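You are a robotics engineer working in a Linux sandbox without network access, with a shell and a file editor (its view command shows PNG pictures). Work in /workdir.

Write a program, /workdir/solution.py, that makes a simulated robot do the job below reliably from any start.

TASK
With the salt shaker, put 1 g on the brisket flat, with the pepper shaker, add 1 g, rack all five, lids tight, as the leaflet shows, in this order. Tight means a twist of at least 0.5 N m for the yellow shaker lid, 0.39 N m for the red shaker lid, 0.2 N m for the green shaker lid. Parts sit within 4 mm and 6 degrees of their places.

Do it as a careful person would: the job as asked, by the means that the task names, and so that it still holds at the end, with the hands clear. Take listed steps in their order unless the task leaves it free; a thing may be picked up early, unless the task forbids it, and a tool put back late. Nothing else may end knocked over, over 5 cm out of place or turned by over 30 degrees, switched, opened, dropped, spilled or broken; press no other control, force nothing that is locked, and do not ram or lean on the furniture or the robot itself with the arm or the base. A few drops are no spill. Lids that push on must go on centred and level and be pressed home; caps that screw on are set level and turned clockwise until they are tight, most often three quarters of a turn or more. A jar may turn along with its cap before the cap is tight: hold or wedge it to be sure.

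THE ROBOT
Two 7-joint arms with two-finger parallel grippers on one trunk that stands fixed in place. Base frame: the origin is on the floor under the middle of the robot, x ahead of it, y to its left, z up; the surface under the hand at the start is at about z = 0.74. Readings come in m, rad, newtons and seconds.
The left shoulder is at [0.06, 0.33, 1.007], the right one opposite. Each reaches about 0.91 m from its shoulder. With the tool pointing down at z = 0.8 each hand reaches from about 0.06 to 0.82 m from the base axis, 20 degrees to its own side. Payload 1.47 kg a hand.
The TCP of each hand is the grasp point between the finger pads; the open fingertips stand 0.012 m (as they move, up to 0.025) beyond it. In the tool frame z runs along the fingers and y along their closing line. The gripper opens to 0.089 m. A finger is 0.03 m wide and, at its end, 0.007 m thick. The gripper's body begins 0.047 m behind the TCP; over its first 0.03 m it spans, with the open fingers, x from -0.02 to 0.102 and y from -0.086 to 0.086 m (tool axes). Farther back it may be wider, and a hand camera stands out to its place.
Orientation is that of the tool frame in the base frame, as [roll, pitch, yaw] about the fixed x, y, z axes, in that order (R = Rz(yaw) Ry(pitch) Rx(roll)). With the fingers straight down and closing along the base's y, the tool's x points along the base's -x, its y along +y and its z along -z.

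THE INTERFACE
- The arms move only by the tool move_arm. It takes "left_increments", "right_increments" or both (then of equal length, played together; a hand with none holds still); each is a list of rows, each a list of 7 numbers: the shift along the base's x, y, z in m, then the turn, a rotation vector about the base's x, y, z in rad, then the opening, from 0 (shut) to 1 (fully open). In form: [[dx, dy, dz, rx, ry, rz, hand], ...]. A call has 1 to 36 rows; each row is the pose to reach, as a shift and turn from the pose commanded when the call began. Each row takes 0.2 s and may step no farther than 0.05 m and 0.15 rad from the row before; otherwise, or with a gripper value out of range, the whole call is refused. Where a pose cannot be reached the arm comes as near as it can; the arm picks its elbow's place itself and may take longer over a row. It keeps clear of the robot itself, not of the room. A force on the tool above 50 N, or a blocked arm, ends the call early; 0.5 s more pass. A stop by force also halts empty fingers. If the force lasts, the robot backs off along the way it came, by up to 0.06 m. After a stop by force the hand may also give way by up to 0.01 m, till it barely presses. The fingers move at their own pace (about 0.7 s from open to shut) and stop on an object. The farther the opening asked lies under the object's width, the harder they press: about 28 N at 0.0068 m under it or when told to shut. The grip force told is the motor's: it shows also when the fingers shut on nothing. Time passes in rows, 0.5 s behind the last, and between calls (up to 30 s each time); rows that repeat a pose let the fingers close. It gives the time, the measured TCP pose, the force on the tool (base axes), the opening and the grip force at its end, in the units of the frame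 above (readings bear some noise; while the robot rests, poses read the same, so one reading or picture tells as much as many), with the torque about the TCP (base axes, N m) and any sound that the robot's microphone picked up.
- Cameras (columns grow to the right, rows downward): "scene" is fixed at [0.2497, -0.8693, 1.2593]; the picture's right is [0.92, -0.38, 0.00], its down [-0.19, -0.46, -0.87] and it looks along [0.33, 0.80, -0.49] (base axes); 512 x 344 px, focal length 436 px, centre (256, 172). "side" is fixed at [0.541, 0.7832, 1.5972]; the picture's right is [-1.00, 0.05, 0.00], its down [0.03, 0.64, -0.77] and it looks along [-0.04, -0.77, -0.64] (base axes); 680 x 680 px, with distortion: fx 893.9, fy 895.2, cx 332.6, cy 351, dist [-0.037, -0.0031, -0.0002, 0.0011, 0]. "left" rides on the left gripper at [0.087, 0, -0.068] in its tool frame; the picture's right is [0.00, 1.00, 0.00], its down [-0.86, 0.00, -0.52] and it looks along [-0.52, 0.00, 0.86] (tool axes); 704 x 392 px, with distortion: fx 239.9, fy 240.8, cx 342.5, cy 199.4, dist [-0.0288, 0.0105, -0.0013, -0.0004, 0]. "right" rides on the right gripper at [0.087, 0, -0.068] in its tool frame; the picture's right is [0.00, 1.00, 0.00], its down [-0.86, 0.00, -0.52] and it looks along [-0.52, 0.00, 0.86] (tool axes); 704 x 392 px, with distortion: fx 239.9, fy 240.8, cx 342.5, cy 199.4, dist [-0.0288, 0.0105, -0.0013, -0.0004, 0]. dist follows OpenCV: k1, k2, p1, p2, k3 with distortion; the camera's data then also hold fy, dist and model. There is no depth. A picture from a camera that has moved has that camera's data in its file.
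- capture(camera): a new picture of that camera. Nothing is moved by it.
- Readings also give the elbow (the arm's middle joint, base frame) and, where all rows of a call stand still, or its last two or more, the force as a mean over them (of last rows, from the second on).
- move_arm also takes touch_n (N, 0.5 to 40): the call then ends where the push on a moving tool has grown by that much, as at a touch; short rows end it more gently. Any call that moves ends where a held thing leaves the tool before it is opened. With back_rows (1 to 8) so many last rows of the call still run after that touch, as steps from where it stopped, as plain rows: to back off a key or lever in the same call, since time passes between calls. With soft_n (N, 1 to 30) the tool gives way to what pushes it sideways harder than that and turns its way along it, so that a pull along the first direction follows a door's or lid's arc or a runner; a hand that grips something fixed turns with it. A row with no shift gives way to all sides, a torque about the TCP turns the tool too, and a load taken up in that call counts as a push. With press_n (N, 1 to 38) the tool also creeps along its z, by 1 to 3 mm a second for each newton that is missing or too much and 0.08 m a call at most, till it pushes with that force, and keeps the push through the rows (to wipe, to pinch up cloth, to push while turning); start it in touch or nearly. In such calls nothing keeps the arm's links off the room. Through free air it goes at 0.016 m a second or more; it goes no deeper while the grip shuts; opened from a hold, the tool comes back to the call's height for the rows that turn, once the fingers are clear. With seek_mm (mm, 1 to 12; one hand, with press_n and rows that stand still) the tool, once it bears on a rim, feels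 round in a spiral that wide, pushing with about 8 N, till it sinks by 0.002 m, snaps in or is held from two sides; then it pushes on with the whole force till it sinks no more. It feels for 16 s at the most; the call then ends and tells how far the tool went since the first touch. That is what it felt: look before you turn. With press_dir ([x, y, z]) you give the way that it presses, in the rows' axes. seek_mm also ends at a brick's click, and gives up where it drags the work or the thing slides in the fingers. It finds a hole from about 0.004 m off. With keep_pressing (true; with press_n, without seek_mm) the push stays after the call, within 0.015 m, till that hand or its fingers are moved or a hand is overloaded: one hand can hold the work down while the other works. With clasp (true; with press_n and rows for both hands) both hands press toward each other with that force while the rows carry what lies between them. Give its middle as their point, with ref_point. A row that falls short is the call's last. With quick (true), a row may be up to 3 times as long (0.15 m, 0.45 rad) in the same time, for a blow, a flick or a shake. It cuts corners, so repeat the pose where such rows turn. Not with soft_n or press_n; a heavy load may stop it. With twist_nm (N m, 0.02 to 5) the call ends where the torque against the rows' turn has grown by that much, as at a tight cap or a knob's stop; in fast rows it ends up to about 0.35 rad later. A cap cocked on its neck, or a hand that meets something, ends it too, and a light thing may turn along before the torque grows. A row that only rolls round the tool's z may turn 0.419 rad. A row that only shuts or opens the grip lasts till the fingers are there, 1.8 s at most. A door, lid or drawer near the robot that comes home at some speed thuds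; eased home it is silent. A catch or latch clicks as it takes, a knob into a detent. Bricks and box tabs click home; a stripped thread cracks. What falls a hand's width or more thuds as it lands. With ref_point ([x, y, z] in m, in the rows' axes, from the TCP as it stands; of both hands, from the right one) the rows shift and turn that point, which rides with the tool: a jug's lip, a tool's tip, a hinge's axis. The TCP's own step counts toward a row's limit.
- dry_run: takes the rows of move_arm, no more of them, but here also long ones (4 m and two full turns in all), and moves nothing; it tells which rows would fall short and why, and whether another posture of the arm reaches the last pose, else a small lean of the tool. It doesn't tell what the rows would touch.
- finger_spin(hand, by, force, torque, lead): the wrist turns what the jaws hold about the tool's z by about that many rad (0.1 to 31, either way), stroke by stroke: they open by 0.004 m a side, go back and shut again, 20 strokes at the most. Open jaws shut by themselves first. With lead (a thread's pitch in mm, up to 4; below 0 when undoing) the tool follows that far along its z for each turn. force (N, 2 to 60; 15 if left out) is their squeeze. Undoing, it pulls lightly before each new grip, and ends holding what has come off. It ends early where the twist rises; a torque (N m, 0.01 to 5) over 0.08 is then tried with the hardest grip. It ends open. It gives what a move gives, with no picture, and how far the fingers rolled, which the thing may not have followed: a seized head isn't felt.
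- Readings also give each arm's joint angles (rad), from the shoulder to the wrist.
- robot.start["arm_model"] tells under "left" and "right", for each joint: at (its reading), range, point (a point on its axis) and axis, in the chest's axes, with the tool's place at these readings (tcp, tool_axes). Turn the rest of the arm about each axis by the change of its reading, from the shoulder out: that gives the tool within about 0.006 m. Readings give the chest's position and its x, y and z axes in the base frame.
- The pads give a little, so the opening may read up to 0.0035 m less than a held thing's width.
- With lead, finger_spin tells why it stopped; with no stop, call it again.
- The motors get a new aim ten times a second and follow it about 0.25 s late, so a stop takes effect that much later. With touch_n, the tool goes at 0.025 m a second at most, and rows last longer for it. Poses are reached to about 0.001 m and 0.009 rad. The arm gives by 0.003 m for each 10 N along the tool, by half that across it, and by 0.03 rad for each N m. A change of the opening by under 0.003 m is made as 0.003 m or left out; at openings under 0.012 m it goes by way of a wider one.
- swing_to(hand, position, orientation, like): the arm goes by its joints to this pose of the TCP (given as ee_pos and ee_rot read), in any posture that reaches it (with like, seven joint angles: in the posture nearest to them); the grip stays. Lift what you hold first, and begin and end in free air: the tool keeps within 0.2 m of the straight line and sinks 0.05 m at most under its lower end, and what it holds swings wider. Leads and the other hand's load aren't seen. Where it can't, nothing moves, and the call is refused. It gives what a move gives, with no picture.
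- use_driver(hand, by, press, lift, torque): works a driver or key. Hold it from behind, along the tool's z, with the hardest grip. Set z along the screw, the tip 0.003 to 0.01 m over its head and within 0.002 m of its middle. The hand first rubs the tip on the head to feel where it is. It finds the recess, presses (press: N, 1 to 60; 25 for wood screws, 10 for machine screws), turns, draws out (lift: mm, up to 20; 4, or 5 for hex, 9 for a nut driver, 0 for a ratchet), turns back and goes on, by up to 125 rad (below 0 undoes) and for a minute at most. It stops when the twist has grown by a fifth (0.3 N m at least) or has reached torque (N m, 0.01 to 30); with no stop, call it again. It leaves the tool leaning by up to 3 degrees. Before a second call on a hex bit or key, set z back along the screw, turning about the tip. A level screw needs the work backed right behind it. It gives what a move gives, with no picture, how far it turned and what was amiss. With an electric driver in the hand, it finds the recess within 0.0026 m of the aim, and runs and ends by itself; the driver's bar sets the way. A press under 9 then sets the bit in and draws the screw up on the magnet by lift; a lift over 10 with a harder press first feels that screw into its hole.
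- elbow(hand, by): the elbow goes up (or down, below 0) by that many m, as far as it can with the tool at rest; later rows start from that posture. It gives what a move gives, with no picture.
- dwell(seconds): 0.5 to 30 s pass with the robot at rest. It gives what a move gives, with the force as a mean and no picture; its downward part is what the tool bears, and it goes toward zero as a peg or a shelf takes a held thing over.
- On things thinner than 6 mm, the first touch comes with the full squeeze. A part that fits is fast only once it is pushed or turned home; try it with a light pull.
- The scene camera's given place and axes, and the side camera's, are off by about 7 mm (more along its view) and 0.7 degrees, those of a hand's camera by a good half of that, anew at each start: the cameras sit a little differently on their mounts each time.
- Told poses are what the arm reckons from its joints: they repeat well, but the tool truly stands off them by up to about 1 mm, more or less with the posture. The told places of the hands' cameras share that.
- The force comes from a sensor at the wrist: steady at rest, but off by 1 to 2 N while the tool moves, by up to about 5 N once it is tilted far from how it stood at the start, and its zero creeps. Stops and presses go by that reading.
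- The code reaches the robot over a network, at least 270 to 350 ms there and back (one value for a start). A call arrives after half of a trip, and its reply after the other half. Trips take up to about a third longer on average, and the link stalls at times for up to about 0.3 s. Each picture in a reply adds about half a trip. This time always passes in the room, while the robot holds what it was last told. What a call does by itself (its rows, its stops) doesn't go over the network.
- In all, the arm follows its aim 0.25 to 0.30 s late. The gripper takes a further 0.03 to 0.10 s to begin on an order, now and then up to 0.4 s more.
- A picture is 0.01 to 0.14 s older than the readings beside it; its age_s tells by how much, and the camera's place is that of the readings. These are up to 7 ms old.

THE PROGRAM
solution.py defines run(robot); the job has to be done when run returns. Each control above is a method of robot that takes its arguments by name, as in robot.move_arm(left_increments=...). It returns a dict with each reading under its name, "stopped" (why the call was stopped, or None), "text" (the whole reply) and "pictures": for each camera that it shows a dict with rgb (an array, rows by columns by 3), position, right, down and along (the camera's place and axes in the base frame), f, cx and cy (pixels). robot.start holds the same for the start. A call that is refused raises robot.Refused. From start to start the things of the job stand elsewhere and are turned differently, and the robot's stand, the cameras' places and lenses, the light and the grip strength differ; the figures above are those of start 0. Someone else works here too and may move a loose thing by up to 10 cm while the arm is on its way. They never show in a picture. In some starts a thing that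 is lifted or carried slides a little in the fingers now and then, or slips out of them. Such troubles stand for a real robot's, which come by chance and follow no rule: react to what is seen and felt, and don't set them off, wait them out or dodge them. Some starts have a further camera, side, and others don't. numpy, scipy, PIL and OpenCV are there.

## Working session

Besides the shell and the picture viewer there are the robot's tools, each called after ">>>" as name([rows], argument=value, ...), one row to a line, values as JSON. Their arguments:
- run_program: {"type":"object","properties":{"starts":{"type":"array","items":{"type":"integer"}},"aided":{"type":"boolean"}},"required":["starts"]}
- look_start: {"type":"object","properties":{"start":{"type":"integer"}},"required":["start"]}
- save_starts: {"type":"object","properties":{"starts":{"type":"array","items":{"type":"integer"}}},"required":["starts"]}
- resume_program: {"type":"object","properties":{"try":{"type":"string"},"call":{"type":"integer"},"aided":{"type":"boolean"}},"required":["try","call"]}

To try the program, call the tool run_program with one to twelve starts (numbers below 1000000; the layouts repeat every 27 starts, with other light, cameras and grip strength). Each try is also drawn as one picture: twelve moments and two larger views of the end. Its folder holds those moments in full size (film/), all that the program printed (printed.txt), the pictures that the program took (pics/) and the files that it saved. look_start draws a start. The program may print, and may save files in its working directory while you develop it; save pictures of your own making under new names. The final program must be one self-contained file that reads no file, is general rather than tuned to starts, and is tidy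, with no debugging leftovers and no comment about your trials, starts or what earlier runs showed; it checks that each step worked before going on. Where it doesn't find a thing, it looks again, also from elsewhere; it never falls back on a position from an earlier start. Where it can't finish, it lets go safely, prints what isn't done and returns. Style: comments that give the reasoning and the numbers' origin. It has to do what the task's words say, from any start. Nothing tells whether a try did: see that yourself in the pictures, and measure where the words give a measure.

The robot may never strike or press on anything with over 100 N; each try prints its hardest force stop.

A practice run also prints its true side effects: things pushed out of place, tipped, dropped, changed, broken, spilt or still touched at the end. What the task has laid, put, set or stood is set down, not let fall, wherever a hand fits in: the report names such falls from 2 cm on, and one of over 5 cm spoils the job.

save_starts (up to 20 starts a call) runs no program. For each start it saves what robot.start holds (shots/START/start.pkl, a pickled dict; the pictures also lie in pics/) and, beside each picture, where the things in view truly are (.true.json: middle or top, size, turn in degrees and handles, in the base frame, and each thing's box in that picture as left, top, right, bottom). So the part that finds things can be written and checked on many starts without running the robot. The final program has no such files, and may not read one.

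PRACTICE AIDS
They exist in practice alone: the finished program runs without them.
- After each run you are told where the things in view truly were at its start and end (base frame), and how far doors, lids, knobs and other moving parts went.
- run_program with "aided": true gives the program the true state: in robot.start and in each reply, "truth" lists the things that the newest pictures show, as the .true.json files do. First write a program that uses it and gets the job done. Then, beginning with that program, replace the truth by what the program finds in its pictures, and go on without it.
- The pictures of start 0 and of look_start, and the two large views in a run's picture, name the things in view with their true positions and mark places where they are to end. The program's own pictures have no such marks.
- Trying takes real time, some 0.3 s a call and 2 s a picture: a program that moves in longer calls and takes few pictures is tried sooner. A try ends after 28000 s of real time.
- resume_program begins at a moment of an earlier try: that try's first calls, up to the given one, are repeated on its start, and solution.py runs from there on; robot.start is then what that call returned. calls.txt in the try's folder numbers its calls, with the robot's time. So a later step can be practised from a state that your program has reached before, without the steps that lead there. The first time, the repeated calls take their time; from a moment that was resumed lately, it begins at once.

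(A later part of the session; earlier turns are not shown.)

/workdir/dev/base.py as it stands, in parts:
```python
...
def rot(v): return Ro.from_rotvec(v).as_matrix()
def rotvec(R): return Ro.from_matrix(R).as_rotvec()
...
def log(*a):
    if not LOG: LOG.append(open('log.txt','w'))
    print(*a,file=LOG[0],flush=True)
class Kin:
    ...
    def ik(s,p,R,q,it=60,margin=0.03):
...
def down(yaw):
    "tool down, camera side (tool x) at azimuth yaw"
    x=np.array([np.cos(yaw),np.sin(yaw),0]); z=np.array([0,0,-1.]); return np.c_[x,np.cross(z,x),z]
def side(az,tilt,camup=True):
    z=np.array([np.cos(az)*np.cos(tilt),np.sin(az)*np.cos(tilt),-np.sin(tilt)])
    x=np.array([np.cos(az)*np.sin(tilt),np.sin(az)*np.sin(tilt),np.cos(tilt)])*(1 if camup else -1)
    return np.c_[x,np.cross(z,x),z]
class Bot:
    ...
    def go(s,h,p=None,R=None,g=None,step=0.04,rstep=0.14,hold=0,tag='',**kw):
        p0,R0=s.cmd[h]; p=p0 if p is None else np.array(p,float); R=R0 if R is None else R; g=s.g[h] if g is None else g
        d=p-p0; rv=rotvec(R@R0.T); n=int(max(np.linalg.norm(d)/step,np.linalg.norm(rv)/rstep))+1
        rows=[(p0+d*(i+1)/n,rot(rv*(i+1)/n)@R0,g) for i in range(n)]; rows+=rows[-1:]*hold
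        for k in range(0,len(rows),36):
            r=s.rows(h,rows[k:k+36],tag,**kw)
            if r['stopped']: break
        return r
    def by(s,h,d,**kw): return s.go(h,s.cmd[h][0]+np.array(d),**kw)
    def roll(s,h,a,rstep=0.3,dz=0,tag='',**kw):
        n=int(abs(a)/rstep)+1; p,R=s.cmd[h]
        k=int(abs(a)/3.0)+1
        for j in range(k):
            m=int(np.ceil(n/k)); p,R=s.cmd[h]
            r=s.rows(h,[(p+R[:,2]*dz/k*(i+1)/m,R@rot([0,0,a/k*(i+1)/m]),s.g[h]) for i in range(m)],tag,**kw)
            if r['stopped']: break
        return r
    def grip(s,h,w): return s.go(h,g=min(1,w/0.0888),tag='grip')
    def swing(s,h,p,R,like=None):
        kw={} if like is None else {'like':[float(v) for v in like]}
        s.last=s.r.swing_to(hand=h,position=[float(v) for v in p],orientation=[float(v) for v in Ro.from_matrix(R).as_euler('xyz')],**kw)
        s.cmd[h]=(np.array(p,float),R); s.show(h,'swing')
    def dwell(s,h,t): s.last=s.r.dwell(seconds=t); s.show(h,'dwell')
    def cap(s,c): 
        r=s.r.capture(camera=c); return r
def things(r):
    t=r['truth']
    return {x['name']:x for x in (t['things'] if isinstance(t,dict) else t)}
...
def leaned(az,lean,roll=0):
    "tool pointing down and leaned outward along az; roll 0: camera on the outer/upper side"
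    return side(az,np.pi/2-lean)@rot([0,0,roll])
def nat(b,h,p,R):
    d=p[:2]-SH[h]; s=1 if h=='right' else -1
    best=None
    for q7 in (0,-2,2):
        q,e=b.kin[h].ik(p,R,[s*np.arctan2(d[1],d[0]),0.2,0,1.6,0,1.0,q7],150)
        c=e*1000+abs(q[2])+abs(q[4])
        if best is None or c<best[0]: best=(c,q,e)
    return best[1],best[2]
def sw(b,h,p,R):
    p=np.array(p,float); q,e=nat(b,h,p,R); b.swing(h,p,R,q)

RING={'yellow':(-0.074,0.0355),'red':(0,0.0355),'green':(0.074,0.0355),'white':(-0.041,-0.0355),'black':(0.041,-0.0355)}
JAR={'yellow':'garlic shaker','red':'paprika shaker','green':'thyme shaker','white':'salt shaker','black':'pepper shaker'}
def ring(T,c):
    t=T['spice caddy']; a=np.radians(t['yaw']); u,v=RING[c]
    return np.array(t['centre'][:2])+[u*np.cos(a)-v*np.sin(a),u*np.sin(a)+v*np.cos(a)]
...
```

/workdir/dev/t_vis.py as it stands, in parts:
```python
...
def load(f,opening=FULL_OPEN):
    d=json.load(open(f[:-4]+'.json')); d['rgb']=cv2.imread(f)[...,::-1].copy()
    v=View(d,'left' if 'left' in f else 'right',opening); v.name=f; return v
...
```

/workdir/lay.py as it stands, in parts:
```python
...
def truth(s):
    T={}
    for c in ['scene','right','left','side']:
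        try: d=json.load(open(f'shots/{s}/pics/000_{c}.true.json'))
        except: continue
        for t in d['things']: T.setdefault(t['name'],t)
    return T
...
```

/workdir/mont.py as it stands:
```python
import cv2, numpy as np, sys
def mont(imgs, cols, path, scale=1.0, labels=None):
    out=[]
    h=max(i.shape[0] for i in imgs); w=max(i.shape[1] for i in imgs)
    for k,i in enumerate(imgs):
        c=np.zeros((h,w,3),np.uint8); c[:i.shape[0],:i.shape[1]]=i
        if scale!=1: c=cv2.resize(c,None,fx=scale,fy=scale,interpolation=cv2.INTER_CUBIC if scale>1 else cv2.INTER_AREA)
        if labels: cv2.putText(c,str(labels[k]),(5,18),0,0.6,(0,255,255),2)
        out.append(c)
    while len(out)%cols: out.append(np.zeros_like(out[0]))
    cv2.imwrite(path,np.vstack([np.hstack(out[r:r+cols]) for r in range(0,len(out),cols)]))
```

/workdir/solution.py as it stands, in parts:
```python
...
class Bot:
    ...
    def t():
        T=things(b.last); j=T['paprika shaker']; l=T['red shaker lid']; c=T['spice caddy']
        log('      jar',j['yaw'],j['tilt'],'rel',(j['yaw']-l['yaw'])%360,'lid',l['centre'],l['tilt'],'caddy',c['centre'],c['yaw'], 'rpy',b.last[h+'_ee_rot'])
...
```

```bash
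cd /workdir; sed -n '/^def run/,$p' runs/011_start14/solution.py; sed -n '/^def run/,$p' runs/012_start14/solution.py; cut -c1-200 runs/011_start14/log.txt | head -70; python3 -c "
from lay import truth
for s in (0,14):
    T=truth(s); print(s,{n:t['centre'][:2] for n,t in T.items() if 'shaker' in n or 'caddy' in n or 'brisket' in n})
for s in range(27):
    T=truth(s); print(s,T['salt shaker']['centre'][:2],T['pepper shaker']['centre'][:2],T['brisket flat']['centre'][:2],T['brisket flat']['yaw'],T['spice caddy']['centre'][:2],T['spice caddy']['yaw'])
"
```

```text
def run(robot):
    b=Bot(robot); r=np.radians; T=things(robot.start); h='left'
    b.swing('right',[0.35,-0.5,1.05],leaned(0,r(10)),nat(b,'right',np.array([0.35,-0.5,1.05]),leaned(0,r(10)))[0])
    j=np.array(T['paprika shaker']['centre']); l=np.array(T['red shaker lid']['centre']); g=ring(T,'red')
    R=down(r(-40))
    sw(b,h,[j[0],j[1],0.95],R); b.cap(h)
    b.go(h,[j[0],j[1],0.83],g=0.75,hold=2); b.grip(h,0); b.cap(h)
    b.go(h,[j[0],j[1],0.95]); b.go(h,[g[0],g[1],0.95]);b.go(h,[g[0],g[1],0.875],hold=2); b.cap(h)
    rr=b.go(h,[g[0],g[1],0.83],step=0.005,touch_n=4); tell(b,'paprika shaker','spice caddy')
    if b.pose(h)[0][2]>0.855:
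        b.go(h,hold=5,press_n=10,seek_mm=4); tell(b,'paprika shaker','spice caddy')
        b.go(h,b.cmd[h][0]-[0,0,0.03],step=0.005,touch_n=4)
    tell(b,'paprika shaker','spice caddy')
    for f in (2,15,35):
        b.go(h,hold=6,press_n=f)
        b.roll(h,0.4,rstep=0.07,press_n=f); tell(b,'paprika shaker','spice caddy')
    b.grip(h,0.058); b.by(h,[0,0,0.1]); tell(b,'paprika shaker','spice caddy')
    j=np.array(things(b.last)['paprika shaker']['centre'])
    R=down(r(0))
    b.go(h,[l[0],l[1],0.9],R,g=0.72); b.cap(h)
    b.go(h,[l[0],l[1],0.78]); b.go(h,[l[0],l[1],0.75],step=0.004,touch_n=3); b.by(h,[0,0,0.004]); b.grip(h,0); b.cap(h)
    b.go(h,[l[0],l[1],0.93]); b.go(h,[j[0],j[1],0.93],down(r(40))); b.go(h,[j[0],j[1],0.89],hold=2); b.cap(h); tell(b,'paprika shaker','red shaker lid')
    b.go(h,[j[0],j[1],0.85],step=0.003,touch_n=3); tell(b,'paprika shaker','red shaker lid')
    for k in range(8):
        b.roll(h,0.45,rstep=0.2,press_n=6); tell(b,'paprika shaker','red shaker lid')
    b.cap(h); b.cap('scene')
def run(robot):
    b=Bot(robot); r=np.radians; h='left'
    def t():
        T=things(b.last); j=T['paprika shaker']; l=T['red shaker lid']; c=T['spice caddy']
        log('      jar',j['yaw'],j['tilt'],'rel',(j['yaw']-l['yaw'])%360,'lid',l['centre'],l['tilt'],'caddy',c['centre'],c['yaw'], 'rpy',b.last[h+'_ee_rot'])
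    b.grip(h,0.056); b.roll(h,-3.0,rstep=0.4); b.grip(h,0); t()
    for k in range(4):
        b.roll(h,0.45,rstep=0.2,press_n=6); t()
    log(b.last['text'][:1500])
    for f in (15,25,35):
        b.go(h,hold=4,press_n=f); b.roll(h,0.3,rstep=0.07,press_n=f); t()
    b.cap(h)
    b.grip(h,0.056); b.by(h,[0,0,0.005],hold=2); b.by(h,[0,0,0.02],hold=2); t()
swing r t 3.2 p [0.3497, -0.5, 1.05] F [0.0, 0.3, 0.0] M [-0.06, 0.01, -0.01] w 0.0888 0.0 ('q', [-0.6, -0.62, 0.0, 2.4, 0.1, 1.22, -0.62])  
swing l t 6.8 p [0.6441, 0.0684, 0.9496] F [0.1, 0.2, -0.5] M [-0.04, 0.02, -0.01] w 0.0888 0.1 ('q', [0.41, 0.63, 0.02, 1.22, -0.02, 1.3, -0.27])  
 l t 9.4 p [0.6439, 0.0689, 0.8301] F [0.32, 0.26, -0.36] M [-0.05, 0.01, -0.01] w 0.0668 0.1   
grip l t 11.5 p [0.6438, 0.069, 0.8301] F [0.07, 0.32, -0.25] M [-0.08, 0.02, -0.01] w 0.0432 27.8   
 l t 13.8 p [0.6445, 0.0692, 0.9504] F [-0.2, 0.4, -0.3] M [-0.06, -0.03, -0.01] w 0.0428 27.3   
 l t 16.2 p [0.5747, -0.1366, 0.9495] F [0.0, 0.2, -1.0] M [-0.04, 0.0, -0.01] w 0.0424 26.1   
 l t 17.9 p [0.5738, -0.1364, 0.8752] F [0.44, -0.07, -1.34] M [-0.01, 0.04, 0.0] w 0.0424 25.4   
 l t 21.1 p [0.5748, -0.1368, 0.8429] F [0.1, 0.3, 0.0] M [-0.09, -0.04, 0.0] w 0.0424 25.9  stopped in row 9 (left hand): the force on the tool changed by as much as was asked; the commanded pose now
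   T [('paprik', [0.575, -0.137, 0.802], -111.0, 0, [0.752, 0.852]), ('spice ', [0.605, -0.118, 0.757], 121.0, 0, [0.74, 0.774])]
   T [('paprik', [0.575, -0.137, 0.802], -111.0, 0, [0.752, 0.852]), ('spice ', [0.605, -0.118, 0.757], 121.0, 0, [0.74, 0.774])]
 l t 23.4 p [0.5748, -0.1369, 0.8429] F [-0.34, 0.68, 1.4] M [-0.09, -0.04, 0.01] w 0.0424 25.6   
 l t 25.7 p [0.5748, -0.1364, 0.8428] F [-0.3, 0.8, 2.3] M [-0.01, -0.06, -0.02] w 0.0424 26.3   
   T [('paprik', [0.575, -0.137, 0.802], -134.0, 0, [0.752, 0.852]), ('spice ', [0.605, -0.118, 0.757], 121.0, 0, [0.74, 0.774])]
 l t 27.9 p [0.5751, -0.1372, 0.8428] F [-2.6, 3.55, 11.97] M [0.05, 0.15, -0.01] w 0.0424 25.9   
 l t 30.0 p [0.5753, -0.1366, 0.8427] F [-3.5, 4.3, 14.3] M [0.03, 0.21, 0.19] w 0.0424 25.6   
   T [('paprik', [0.575, -0.137, 0.802], -157.0, 1, [0.752, 0.853]), ('spice ', [0.605, -0.118, 0.757], 121.0, 0, [0.74, 0.774])]
 l t 32.3 p [0.5761, -0.1399, 0.8267] F [-5.24, 4.74, 23.46] M [0.02, 0.19, 0.06] w 0.0424 26.1   
 l t 34.5 p [0.5739, -0.1414, 0.8076] F [-8.1, 3.2, 24.2] M [0.16, 0.35, 0.3] w 0.0444 27.7   
   T [('paprik', [0.576, -0.137, 0.802], -172.0, 0, [0.752, 0.852]), ('spice ', [0.605, -0.118, 0.757], 121.0, 0, [0.74, 0.774])]
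grip l t 36.6 p [0.5734, -0.1412, 0.8076] F [0.2, 0.42, 0.15] M [-0.08, 0.02, -0.01] w 0.0576 0.1   
 l t 38.1 p [0.5746, -0.1359, 0.886] F [0.1, -0.2, -1.0] M [0.05, 0.02, -0.01] w 0.0576 0.1   
   T [('paprik', [0.575, -0.136, 0.802], -173.0, 0, [0.752, 0.852]), ('spice ', [0.605, -0.118, 0.757], 121.0, 0, [0.74, 0.774])]
 l t 41.8 p [0.6494, 0.1798, 0.8802] F [-0.3, 0.0, -0.3] M [0.0, -0.03, 0.0] w 0.0636 0.1   
 l t 44.0 p [0.6499, 0.1796, 0.7607] F [0.0, 0.4, 0.2] M [-0.05, 0.01, 0.0] w 0.0636 0.0   
 l t 45.3 p [0.6497, 0.1796, 0.7603] F [-0.4, 0.0, 1.1] M [0.06, -0.01, 0.02] w 0.064 0.2  stopped in row 2 (left hand): the force on the tool changed by as much as was asked; the commanded pose now l
 l t 46.4 p [0.6497, 0.1799, 0.7643] F [0.2, 0.3, -0.1] M [-0.04, 0.04, -0.01] w 0.0636 0.0   
grip l t 48.4 p [0.6498, 0.1799, 0.7642] F [0.21, 0.24, -0.13] M [-0.03, 0.02, 0.0] w 0.0476 27.4   
 l t 50.8 p [0.6486, 0.1757, 0.9298] F [-0.1, 0.3, -0.2] M [-0.04, 0.0, 0.0] w 0.0476 27.9   
 l t 53.3 p [0.5762, -0.1346, 0.9308] F [0.1, 0.6, 0.2] M [-0.08, -0.01, -0.01] w 0.0472 27.3   
 l t 54.9 p [0.5756, -0.1349, 0.8897] F [0.14, 0.07, -0.05] M [-0.03, -0.01, 0.0] w 0.0472 27.3   
   T [('paprik', [0.575, -0.136, 0.802], -173.0, 0, [0.752, 0.852]), ('red sh', [0.575, -0.135, 0.874], -59.0, 1, [0.866, 0.883])]
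 l t 58.4 p [0.5746, -0.1355, 0.866] F [0.0, 0.2, 0.5] M [-0.09, -0.01, 0.0] w 0.0472 27.3  stopped in row 10 (left hand): the force on the tool changed by as much as was asked; the commanded pose now
   T [('paprik', [0.575, -0.136, 0.802], -173.0, 1, [0.752, 0.852]), ('red sh', [0.574, -0.136, 0.851], -59.0, 1, [0.842, 0.86])]
 l t 59.9 p [0.5752, -0.1365, 0.8657] F [-1.2, 0.5, 6.0] M [-0.03, 0.21, -0.02] w 0.0472 27.3   
   T [('paprik', [0.575, -0.137, 0.802], -179.0, 0, [0.752, 0.852]), ('red sh', [0.575, -0.137, 0.851], -85.0, 0, [0.842, 0.859])]
 l t 61.4 p [0.5751, -0.1365, 0.8656] F [-1.2, 0.8, 6.6] M [0.0, 0.16, -0.01] w 0.0472 27.6   
   T [('paprik', [0.575, -0.137, 0.802], -179.0, 1, [0.752, 0.852]), ('red sh', [0.575, -0.137, 0.85], -111.0, 1, [0.842, 0.859])]
 l t 62.9 p [0.575, -0.136, 0.8654] F [-0.4, 0.3, 5.1] M [-0.01, 0.17, 0.01] w 0.0472 27.3   
   T [('paprik', [0.575, -0.137, 0.802], 180.0, 1, [0.752, 0.853]), ('red sh', [0.574, -0.136, 0.85], -136.0, 1, [0.841, 0.859])]
 l t 64.5 p [0.575, -0.1361, 0.8652] F [-1.0, 0.0, 5.2] M [0.09, 0.16, 0.02] w 0.0472 27.9   
   T [('paprik', [0.575, -0.137, 0.802], 179.0, 1, [0.752, 0.853]), ('red sh', [0.575, -0.137, 0.85], -162.0, 1, [0.841, 0.859])]
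 l t 66.1 p [0.5747, -0.1358, 0.8653] F [-1.4, 0.3, 5.8] M [0.05, 0.22, 0.01] w 0.0472 27.7   
   T [('paprik', [0.575, -0.137, 0.802], 178.0, 1, [0.752, 0.853]), ('red sh', [0.575, -0.136, 0.85], 172.0, 1, [0.841, 0.859])]
 l t 67.8 p [0.5747, -0.1359, 0.865] F [-1.7, 1.9, 5.8] M [0.13, 0.21, 0.02] w 0.0472 27.5   
   T [('paprik', [0.575, -0.137, 0.802], 177.0, 1, [0.752, 0.853]), ('red sh', [0.575, -0.136, 0.85], 147.0, 1, [0.841, 0.859])]
 l t 69.2 p [0.5746, -0.1357, 0.8648] F [-1.6, 2.4, 6.2] M [0.1, 0.25, 0.02] w 0.0472 27.5   
   T [('paprik', [0.575, -0.137, 0.802], 176.0, 1, [0.752, 0.853]), ('red sh', [0.575, -0.136, 0.85], 121.0, 1, [0.841, 0.859])]
 l t 70.7 p [0.5747, -0.1356, 0.8644] F [-0.7, 0.2, 4.9] M [0.09, 0.11, 0.02] w 0.0472 26.9   
   T [('paprik', [0.574, -0.137, 0.802], 175.0, 1, [0.752, 0.853]), ('red sh', [0.575, -0.136, 0.849], 95.0, 1, [0.84, 0.858])]
0 {'salt shaker': [0.45, -0.261], 'brisket flat': [0.555, -0.491], 'pepper shaker': [0.537, -0.258], 'spice caddy': [0.682, -0.221], 'garlic shaker': [0.472, -0.127], 'paprika shaker': [0.669, -0.034], 'thyme shaker': [0.631, 0.137], 'white shaker lid': [0.462, -0.021], 'black shaker lid': [0.554, 0.075], 'yellow shaker lid': [0.772, 0.112], 'red shaker lid': [0.698, 0.059], 'green shaker lid': [0.743, -0.019]}
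14 {'salt shaker': [0.421, -0.143], 'brisket flat': [0.559, -0.391], 'pepper shaker': [0.397, 0.08], 'spice caddy': [0.605, -0.118], 'garlic shaker': [0.47, 0.219], 'paprika shaker': [0.644, 0.069], 'thyme shaker': [0.812, 0.164], 'white shaker lid': [0.536, 0.065], 'black shaker lid': [0.574, 0.169], 'yellow shaker lid': [0.74, 0.189], 'red shaker lid': [0.649, 0.175], 'green shaker lid': [0.757, 0.091]}Traceback (most recent call last):
  File "<string>", line 6, in <module>
    T=truth(s); print(s,T['salt shaker']['centre'][:2],T['pepper shaker']['centre'][:2],T['brisket flat']['centre'][:2],T['brisket flat']['yaw'],T['spice caddy']['centre'][:2],T['spice caddy']['yaw'])
                                                                                                                        ~~~~~~~~~~~~~~~~~^^^^^^^
KeyError: 'yaw'
```

View /workdir/v/lay.png

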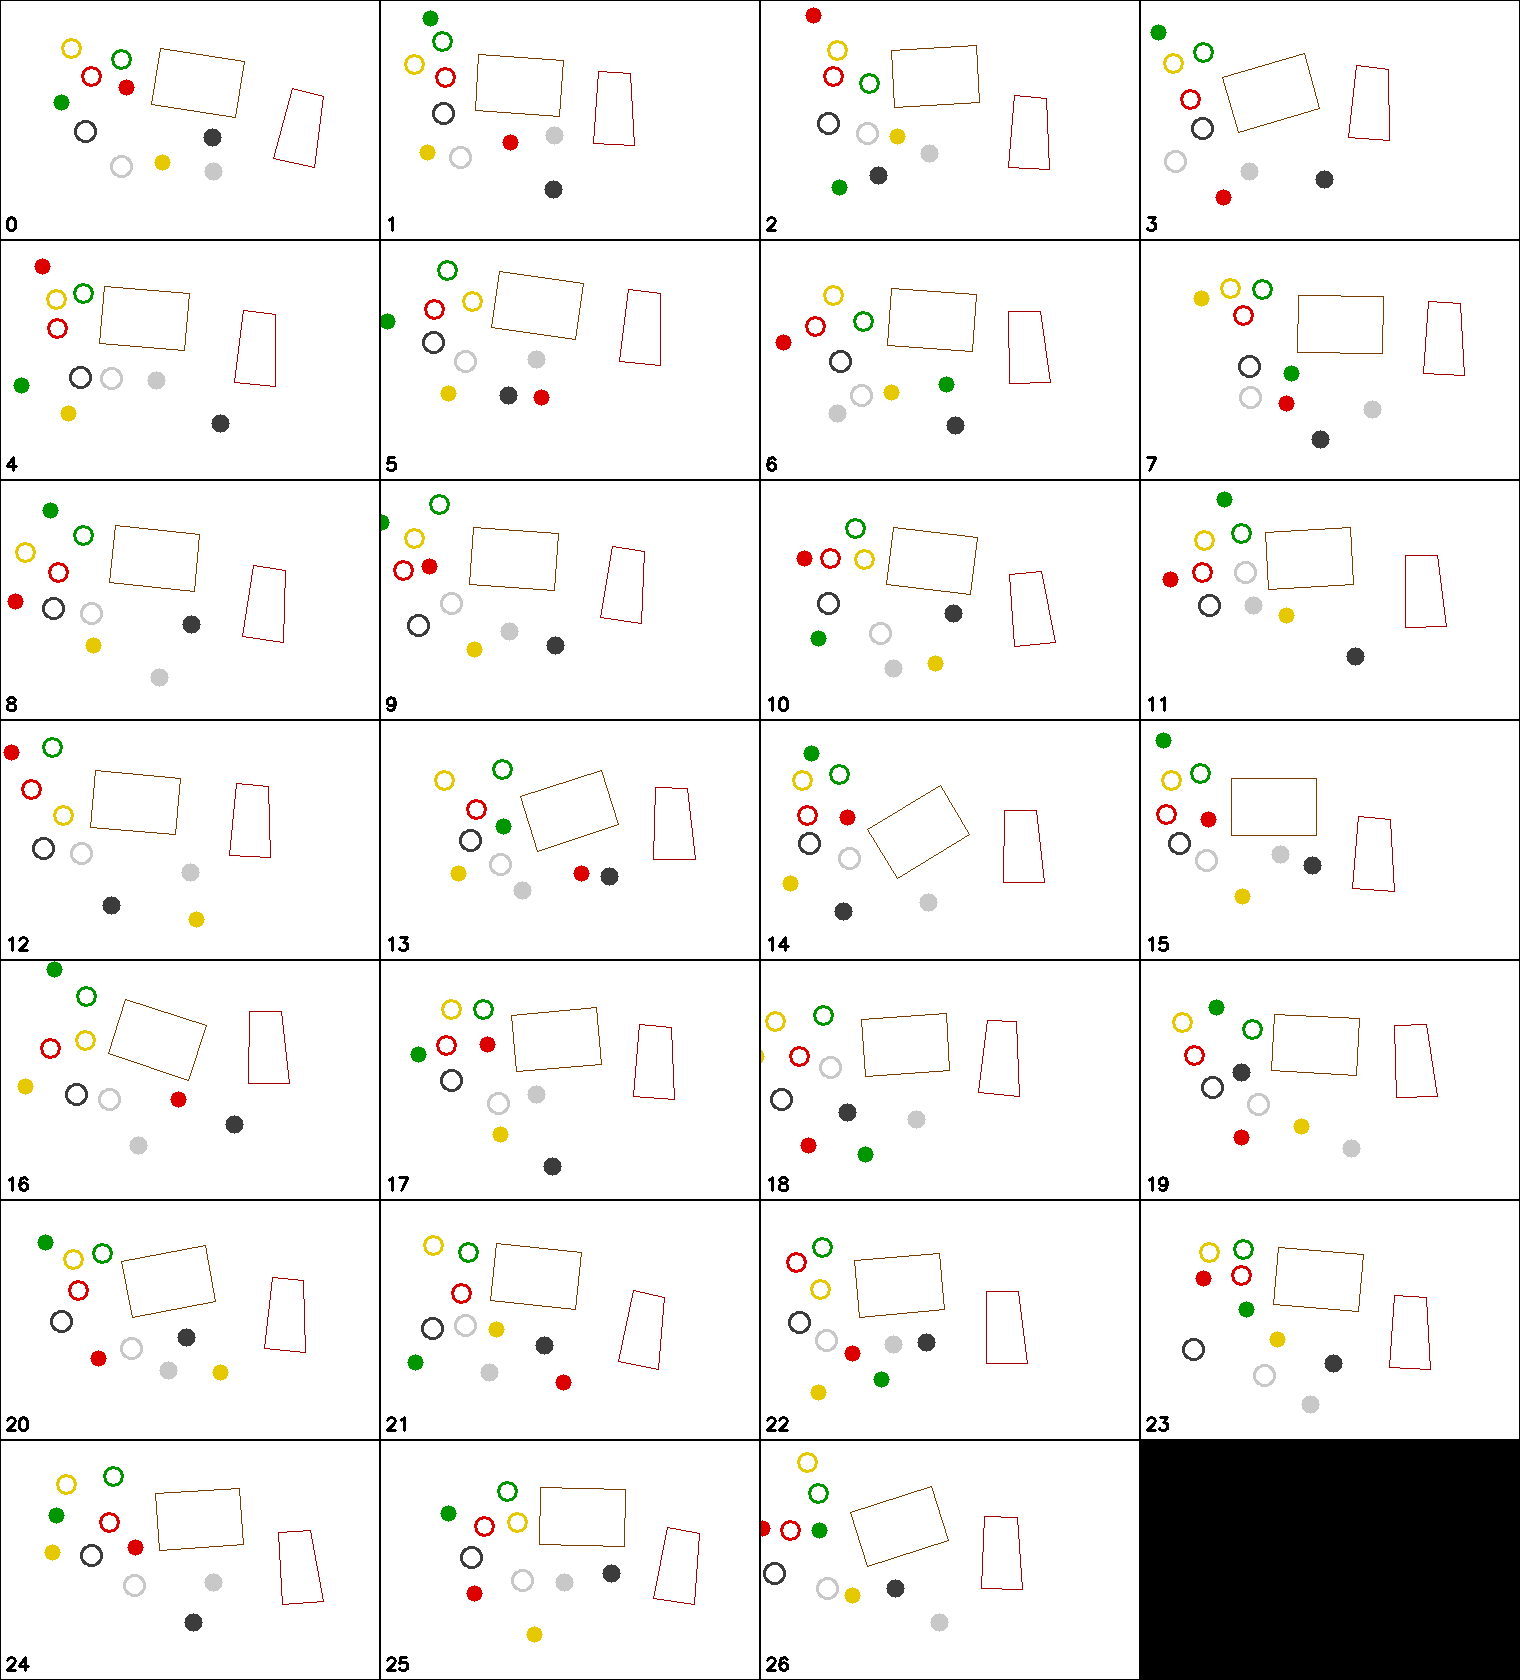

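>>> save_starts(starts=[41,68,95,122])

```text
shots/41: start.pkl, pics/000_scene.true.json, pics/000_right.true.json, pics/000_left.true.json, pics/000_side.true.json
shots/68: start.pkl, pics/000_scene.true.json, pics/000_right.true.json, pics/000_left.true.json, pics/000_side.true.json
shots/95: start.pkl, pics/000_scene.true.json, pics/000_right.true.json, pics/000_left.true.json, pics/000_side.true.json
shots/122: start.pkl, pics/000_scene.true.json, pics/000_right.true.json, pics/000_left.true.json, pics/000_side.true.json
```

```bash
cd /workdir; python3 -c "
import pickle
from lay import truth
for s in (0,16,14,41,68,95,122):
    d=pickle.load(open(f'shots/{s}/start.pkl','rb')); T=truth(s)
    print(s,d['pictures']['right']['f'],d['left_ee_pos'],d['right_ee_pos'],T['spice caddy']['centre'],T['spice caddy']['yaw'],T['paprika shaker']['centre'],T['pepper shaker']['centre'],T['brisket flat']['centre'])
"; cat dev/k1.py | head -20; cut -c1-250 runs/005_start0/printed.txt | head -20
```

```text
0 239.9 [0.5141, 0.5752, 0.9856] [0.4657, -0.294, 1.0124] [0.682, -0.221, 0.757] -99.0 [0.669, -0.034, 0.79] [0.537, -0.258, 0.787] [0.555, -0.491, 0.761]
16 239.9 [0.5031, 0.5947, 0.9991] [0.3993, -0.2339, 1.0496] [0.69, -0.114, 0.757] -108.0 [0.532, -0.169, 0.79] [0.466, -0.318, 0.787] [0.661, -0.404, 0.761]
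14 239.9 [0.4892, 0.2143, 0.9863] [0.4151, -0.2054, 1.0399] [0.605, -0.118, 0.757] 121.0 [0.644, 0.069, 0.79] [0.397, 0.08, 0.787] [0.559, -0.391, 0.761]
41 239.9 [0.4382, 0.1495, 1.0254] [0.4131, -0.2088, 1.0854] [0.605, -0.118, 0.757] 121.0 [0.644, 0.069, 0.79] [0.397, 0.08, 0.787] [0.559, -0.391, 0.761]
68 239.9 [0.4273, 0.1783, 1.0176] [0.5748, -0.252, 0.9923] [0.605, -0.118, 0.757] 121.0 [0.644, 0.069, 0.79] [0.397, 0.08, 0.787] [0.559, -0.391, 0.761]
95 239.9 [0.3462, 0.6098, 1.0709] [0.5755, -0.2508, 0.9934] [0.605, -0.118, 0.757] 121.0 [0.644, 0.069, 0.79] [0.397, 0.08, 0.787] [0.559, -0.391, 0.761]
122 239.9 [0.4374, 0.1509, 1.0017] [0.4331, -0.1639, 1.0668] [0.605, -0.118, 0.757] 121.0 [0.644, 0.069, 0.79] [0.397, 0.08, 0.787] [0.559, -0.391, 0.761]
from base import *
st=pickle.load(open('../shots/0/start.pkl','rb'))
np.set_printoptions(precision=3,suppress=True,linewidth=150)
for h in ('left','right'):
    k=Kin(st,h); p,R,P,A=k.fk(np.zeros(7)); print(h,p,R,P,A,sep='\n')
k=Kin(st,'right')
print(k.fk([0.113, 1.0, 0.113, 0.695, -0.058, 1.649, -2.957])[:2])
for az in (30,60,90):
  for t in (15,30,45):
    q,e=k.ik(np.array([.45,-.261,.8]),side(np.radians(az),np.radians(t)),[-.3,0.2,-.2,1,0,0.8,0],200); print(az,t,q,round(e,4), k.fk(q)[2][4])
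[ 0.06881351 -0.50894911 -0.58495036  2.89468773  1.25825841  0.88021763
 -2.32480458] 3.695963322313684e-05
swing r t 2.8 p [0.4031, -0.3166, 0.9235] F [0.2, 0.2, 0.4] M [-0.07, 0.06, -0.01] w 0.0888 0.0 q [0.06, -0.51, -0.58, 2.9, 1.26, 0.88, -2.33]  
 r t 4.2 p [0.4039, -0.3171, 0.8235] F [-0.1, 0.4, 0.2] M [-0.07, 0.01, -0.06] w 0.0888 0.0 q [0.18, 0.04, -0.72, 2.82, 1.6, 1.13, -2.82]  
 r t 6.5 p [0.4502, -0.2605, 0.7904] F [0.0, 0.2, 0.2] M [-0.04, 0.01, -0.03] w 0.0888 0.1 q [0.3, 0.26, -0.55, 2.72, 1.94, 1.17, -2.88]  
grip r t 8.7 p [0.45, -0.2607, 0.7905] F [-0.51, 0.05, 2.15] M [-0.07, 0.07, -0.02] w 0.0499 27.9 q [0.3, 0.26, -0.55, 2.72, 1.94, 1.17, -2.88]  
 r t 11.3 p [0.4492, -0.2613, 0.9304] F [-0.2, 0.4, -1.5] M [-0.05, 0.03, -0.06] w 0.0499 28.0 q [0.29, -0.4, -0.48, 2.8, 1.57, 0.76, -2.38]  
dwell r t 14.1 p [0.4495, -0.2615, 0.9301] F [0.03, 0.29, -1.47] M [-0.06, 0.05, -0.04] w 0.0499 27.6 q [0.29, -0.4, -0.49, 2.8, 1.57, 0.76, -2.38]  
 r t 16.3 p [0.5551, -0.4918, 0.9194] F [0.0, 0.6, -1.6] M [-0.01, 0.06, -0.08] w 0.0499 27.2 q [0.2, 0.06, -0.69, 2.59, 2.55, 0.98, -2.84]  
 r t 18.9 p [0.555, -0.4915, 0.9198] F [-0.7, 0.3, -1.5] M [-0.04, 0.05, -0.05] w 0.0499 28.0 q [0.13, 0.06, -0.62, 2.6, 2.55, 0.98, -1.27]  
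 r t 20.9 p [0.555, -0.4908, 0.9197] F [-0.2, 0.3, -1.3] M [-0.01, 0.09, -0.04] w 0.0499 28.1 q [0.07, 0.05, -0.56, 2.59, 2.54, 0.98, 0.3]  
dwell r t 24.7 p [0.555, -0.4909, 0.92] F [-0.31, 0.44, -1.64] M [-0.02, 0.04, -0.06] w 0.0499 28.5 q [0.07, 0.05, -0.55, 2.59, 2.55, 0.97, 0.3]  
[{'name': 'salt shaker', 'centre': [0.556, -0.49, 0.922], 'size': [0.052, 0.052, 0.095], 'yaw': -86.0, 'tilt': 145, 'foot_top_z': [0.867, 0.978]}, {'name': 'brisket flat', 'centre': [0.555, -0.491, 0.761], 'corners': [[0.458, -0.527, 0.756], [0.646, 
 r t 30.2 p [0.5546, -0.4912, 0.9202] F [-0.3, 0.6, -1.6] M [-0.01, 0.05, -0.07] w 0.0499 27.7 q [0.06, 0.05, -0.54, 2.6, 2.55, 0.97, 0.3]  
[{'name': 'salt shaker', 'centre': [0.556, -0.49, 0.922], 'size': [0.052, 0.052, 0.095], 'yaw': -86.0, 'tilt': 145, 'foot_top_z': [0.867, 0.977]}, {'name': 'brisket flat', 'centre': [0.555, -0.491, 0.761], 'corners': [[0.458, -0.527, 0.756], [0.646, 
```

```bash
cd /workdir/dev; cat > e5.py <<'EOF'
import time
T0=time.time()
r=np.radians
def weigh2(b,h,p,n):
    show=b.show; b.show=lambda *a:None; out=[]
    for k in range(n):
        b.go(h,p+[0,0,0.002],step=0.02,hold=2)
        b.dwell(h,1.5); f1=b.last[h+'_mean force']
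        b.grip(h,0.06); b.dwell(h,1.5); f0=b.last[h+'_mean force']
        out.append(f0[2]-f1[2]); b.go(h,p); b.grip(h,0)
    b.show=show; log('weights',np.round(out,2).tolist(),'mean',round(np.mean(out),4),'se',round(np.std(out)/np.sqrt(n-1),4),'wall',int(time.time()-T0))
def season(b,T,name):
    h='right'; c=np.array(T[name]['centre']); br=np.array(T['brisket flat']['centre'])
    R=side(r(50),r(25)); p=np.array([c[0],c[1],0.79]); pre=p-0.08*R[:,2]+[0,0,0.1]
    q,e=b.kin[h].ik(pre,R,[0.5,0.2,0,2.3,1.2,0.5,0],200); b.swing(h,pre,R,q)
    b.go(h,p-0.08*R[:,2]); b.go(h,p,step=0.02); b.grip(h,0); b.cap(h)
    weigh2(b,h,p,14)
    b.by(h,[0,0,0.14]); b.cap(h)
    R2=side(0,r(10)); over=np.array([br[0]+0.05,br[1],0.92]); look=np.array([br[0]-0.13,br[1],0.90])
    def peek(): b.go(h,look,side(0,r(25))); b.cap(h); b.go(h,over,R2)
    b.go(h,over,R2); peek()
    def shake(n):
        b.roll(h,np.pi if b.q(h)[6]<0 else -np.pi); p1,R1=b.cmd[h]; done=0
        while done<n and time.time()-T0<1500:
            k=min(8,n-done); b.rows(h,([(p1+[0,0,0.05],R1,0)]*2+[(p1,R1,0)]*2)*k,quick=True,tag='shake'); done+=k
            log('shakes',done,'wall',int(time.time()-T0))
        b.roll(h,-np.pi)
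    shake(0); peek(); shake(2); peek(); shake(88); peek()
    b.go(h,p+[0,0,0.14],R); b.go(h,p+[0,0,0.01]); b.go(h,p-[0,0,0.005],step=0.003,touch_n=3); b.grip(h,0.06); b.go(h,p); b.grip(h,0)
    weigh2(b,h,p,14)
def about(b,h,piv,axis,a,rstep=0.14,shift=(0,0,0),tag='turn',**kw):
    p,R=b.cmd[h]; n=int(abs(a)/rstep)+1
    rows=[(piv+rot(axis*a*(i+1)/n)@(p-piv)+np.array(shift)*(i+1)/n,rot(axis*a*(i+1)/n)@R,b.g[h]) for i in range(n)]
    return b.rows(h,rows+rows[-1:]*kw.pop('hold',0),tag,**kw)
def state(b,c):
    T=things(b.last)
    try:
        j=T[JAR[c]]; l=T[c+' shaker lid']; k=T['spice caddy']
        log('      jar',j['centre'],j['yaw'],j['tilt'],'rel',(j['yaw']-l['yaw'])%360,'lid',l['centre'],l['tilt'],'caddy',k['centre'],k['yaw'],k['tilt'])
    except KeyError as e: log('      missing',e)
def rack(b,T,h,c,R,R2=None):
    j=np.array(T[JAR[c]]['centre']); l=np.array(T[c+' shaker lid']['centre']); g=ring(T,c); R2=R if R2 is None else R2
    sw(b,h,[j[0],j[1],0.95],R); b.cap(h)
    b.go(h,[j[0],j[1],0.828],g=0.78,hold=2); b.grip(h,0)
    b.go(h,[j[0],j[1],0.97]); b.go(h,[g[0],g[1],0.97],R2);b.go(h,[g[0],g[1],0.875],hold=2); b.cap(h)
    b.go(h,[g[0],g[1],0.83],step=0.005,touch_n=4); state(b,c)
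    if b.pose(h)[0][2]>0.853:
        b.go(h,hold=5,press_n=10,seek_mm=4); state(b,c)
        b.go(h,b.cmd[h][0]-[0,0,0.03],step=0.005,touch_n=4)
    b.grip(h,0.066); b.by(h,[0,0,0.12]); state(b,c); b.cap(h)
    j=np.array(things(b.last)[JAR[c]]['centre'])
    b.go(h,[l[0],l[1],0.92],R,g=0.78); b.cap(h)
    b.go(h,[l[0],l[1],0.78]); b.go(h,[l[0],l[1],0.75],step=0.004,touch_n=3); b.by(h,[0,0,0.004]); b.grip(h,0)
    dz=b.pose(h)[0][2]-0.74
    b.go(h,[l[0],l[1],0.93]); b.cap(h); b.go(h,[j[0],j[1],0.93],R2); b.go(h,[j[0],j[1],0.865+dz],hold=2); b.cap(h); state(b,c)
    b.go(h,[j[0],j[1],0.82+dz],step=0.003,touch_n=3); state(b,c)
    return j
DN=np.array([0,0,-1.])
def rundown(b,h,c,j,span,strokes):
    "strokes about the vertical, pressed by position"
    p0,R0=b.pose(h); piv=np.array([j[0],j[1],0.85]); z=p0[2]
    about(b,h,piv,DN,-span/2,rstep=0.4 if span>2.5 else 0.14); base=b.cmd[h]
    for k in range(strokes):
        b.go(h,[base[0][0],base[0][1],z-0.005],hold=2,tag='press'); hit=False
        for part in range(2):
            rr=about(b,h,piv,DN,span/2,rstep=0.2 if span>2.5 else 0.14,shift=(0,0,-0.003*span/2/6.28),twist_nm=0.08,hold=0); state(b,c)
            if rr['stopped']: hit=True; break
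        z=b.pose(h)[0][2]
        b.go(h,[b.cmd[h][0][0],b.cmd[h][0][1],z],tag='ease'); b.grip(h,0.06)
        a=rotvec(base[1]@b.cmd[h][1].T)@DN
        if a>0.3: a-=2*np.pi
        for part in range(2): about(b,h,piv,DN,a/2,rstep=0.4 if span>2.5 else 0.14)
        b.go(h,[base[0][0],base[0][1],z],base[1]); b.grip(h,0)
        if hit: break
    return z
def wedge(b,h,c,j,T,z,press,mode,lst):
    foot=np.array([j[0],j[1],0.757]); d=np.array(T['spice caddy']['centre'])-j; d[2]=0; d/=np.linalg.norm(d); log('dir',d)
    p,R=b.cmd[h]; turned=0
    for amt in lst:
        tilt=rot(np.cross([0,0,1],d)*amt/0.105); ax=tilt@DN
        def pose(a):
            S=rot(DN*a); pj=np.array([j[0],j[1],0]); pp=pj+S@(p-pj)
            if mode=='tilt': return foot+tilt@(pp-foot)+ax*press,tilt@S@R,0
            return pp+d*amt+DN*press,S@R,0
        b.go(h,*pose(turned)[:2],step=0.005,rstep=0.04,hold=3,tag=f'wedge {amt}'); state(b,c)
        rr=b.rows(h,[pose(turned+0.05*(i+1)) for i in range(8)]+[pose(turned+0.4)]*2,'twist',twist_nm=0.6); state(b,c); turned+=0.4
        if rr['stopped'] or np.hypot(*rr[h+'_ft_force'][:2])>13: break
    b.cap('side')
    b.go(h,p,rot(DN*(turned-0.1))@R,step=0.005,rstep=0.04,hold=2,tag='upright'); b.grip(h,0.06); state(b,c); b.by(h,[0,0,0.08]); state(b,c); b.cap(h)
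def run(robot):
    b=Bot(robot); T=things(robot.start); key=round(robot.start['left_ee_pos'][0],3); h='left'
    if key==0.514: return season(b,T,'salt shaker')
    if key==0.503: return season(b,T,'pepper shaker')
    sw(b,'right',[0.35,-0.55,1.05],leaned(0,r(10)))
    if key in(0.489,0.438):
        R=down(r(-40)); j=rack(b,T,h,'red',R); z=rundown(b,h,'red',j,5.0,4)
        wedge(b,h,'red',j,T,z,0.012,'tilt' if key==0.489 else 'shift',[0,0.004,0.007,0.009,0.011,0.013,0.015,0.017,0.019,0.021,0.024])
    if key==0.346:
        R=leaned(r(-25),r(20)); j=rack(b,T,h,'red',R,leaned(r(-40),r(20))); z=rundown(b,h,'red',j,2.2,8)
        wedge(b,h,'red',j,T,z,0.02,'tilt',[0,0.006,0.010,0.013,0.016,0.019])
    if key==0.437:
        R=down(r(-20)); j=rack(b,T,h,'yellow',R,down(r(-40))); z=rundown(b,h,'yellow',j,5.0,4)
        wedge(b,h,'yellow',j,T,z,0.025,'tilt',[0,0.004,0.007,0.009,0.011,0.013,0.015,0.017,0.019,0.021,0.024])
    if key==0.427:
        for c,R,R2 in (('black',down(r(-30)),leaned(r(-40),r(0))),('white',leaned(r(-50),r(0)),leaned(r(-40),r(12)))):
            j=rack(b,T,h,c,R,R2); p=b.cmd[h][0].copy()
            for dz in (0.006,0.012,0.018,0.024,0.030,0.036):
                rr=b.go(h,p-[0,0,dz],step=0.002,hold=3,tag='push'); state(b,c)
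                if 'click' in rr['text']: break
            b.go(h,b.pose(h)[0],hold=2); b.by(h,[0,0,0.004],hold=3,tag='pull'); state(b,c); b.grip(h,0.066); b.by(h,[0,0,0.1]); state(b,c); b.cap(h)
EOF
cat base.py e5.py > ../solution.py; cd ..; python3 -c "
import pickle,numpy as np
exec(open('solution.py').read())
from lay import truth
T=truth(14); st=pickle.load(open('shots/14/start.pkl','rb'))
class B: kin={h:Kin(st,h) for h in ('left','right')}
for c in RING:
    g=ring(T,c); print(c,g,[round(nat(B,'left',np.array([*g,z]),leaned(r(-40),r(l)))[1],4) for z in (0.83,0.97) for l in (0,12)])
"
```

```text
yellow [ 0.61268338 -0.19971423] [np.float64(0.0451), np.float64(0.0002), np.float64(0.1043), np.float64(0.018)]
red [ 0.57457056 -0.13628385] [np.float64(0.0), np.float64(0.0), np.float64(0.0036), np.float64(0.0002)]
green [ 0.53645774 -0.07285347] [np.float64(0.0), np.float64(0.0), np.float64(0.0001), np.float64(0.0)]
white [ 0.656546   -0.13486001] [np.float64(0.0759), np.float64(0.0), np.float64(0.0548), np.float64(0.0092)]
black [ 0.61431288 -0.06457229] [np.float64(0.0001), np.float64(0.0), np.float64(0.0), np.float64(0.0001)]
```

```bash
cd /workdir/dev; python3 - <<'EOF'
s=open('e5.py').read()
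s=s.replace("""R=down(r(-20)); j=rack(b,T,h,'yellow',R,down(r(-40))); z=rundown(b,h,'yellow',j,5.0,4)
        wedge(b,h,'yellow',j""","""R=down(r(-40)); j=rack(b,T,h,'red',R); z=rundown(b,h,'red',j,5.0,4)
        wedge(b,h,'red',j""")
s=s.replace("('white',leaned(r(-50),r(0)),leaned(r(-40),r(12)))","('white',leaned(r(-50),r(18)),leaned(r(-40),r(18)))")
open('e5.py','w').write(s)
EOF
cat base.py e5.py > ../solution.py; python3 -m py_compile ../solution.py
```

```text
(no output)
```

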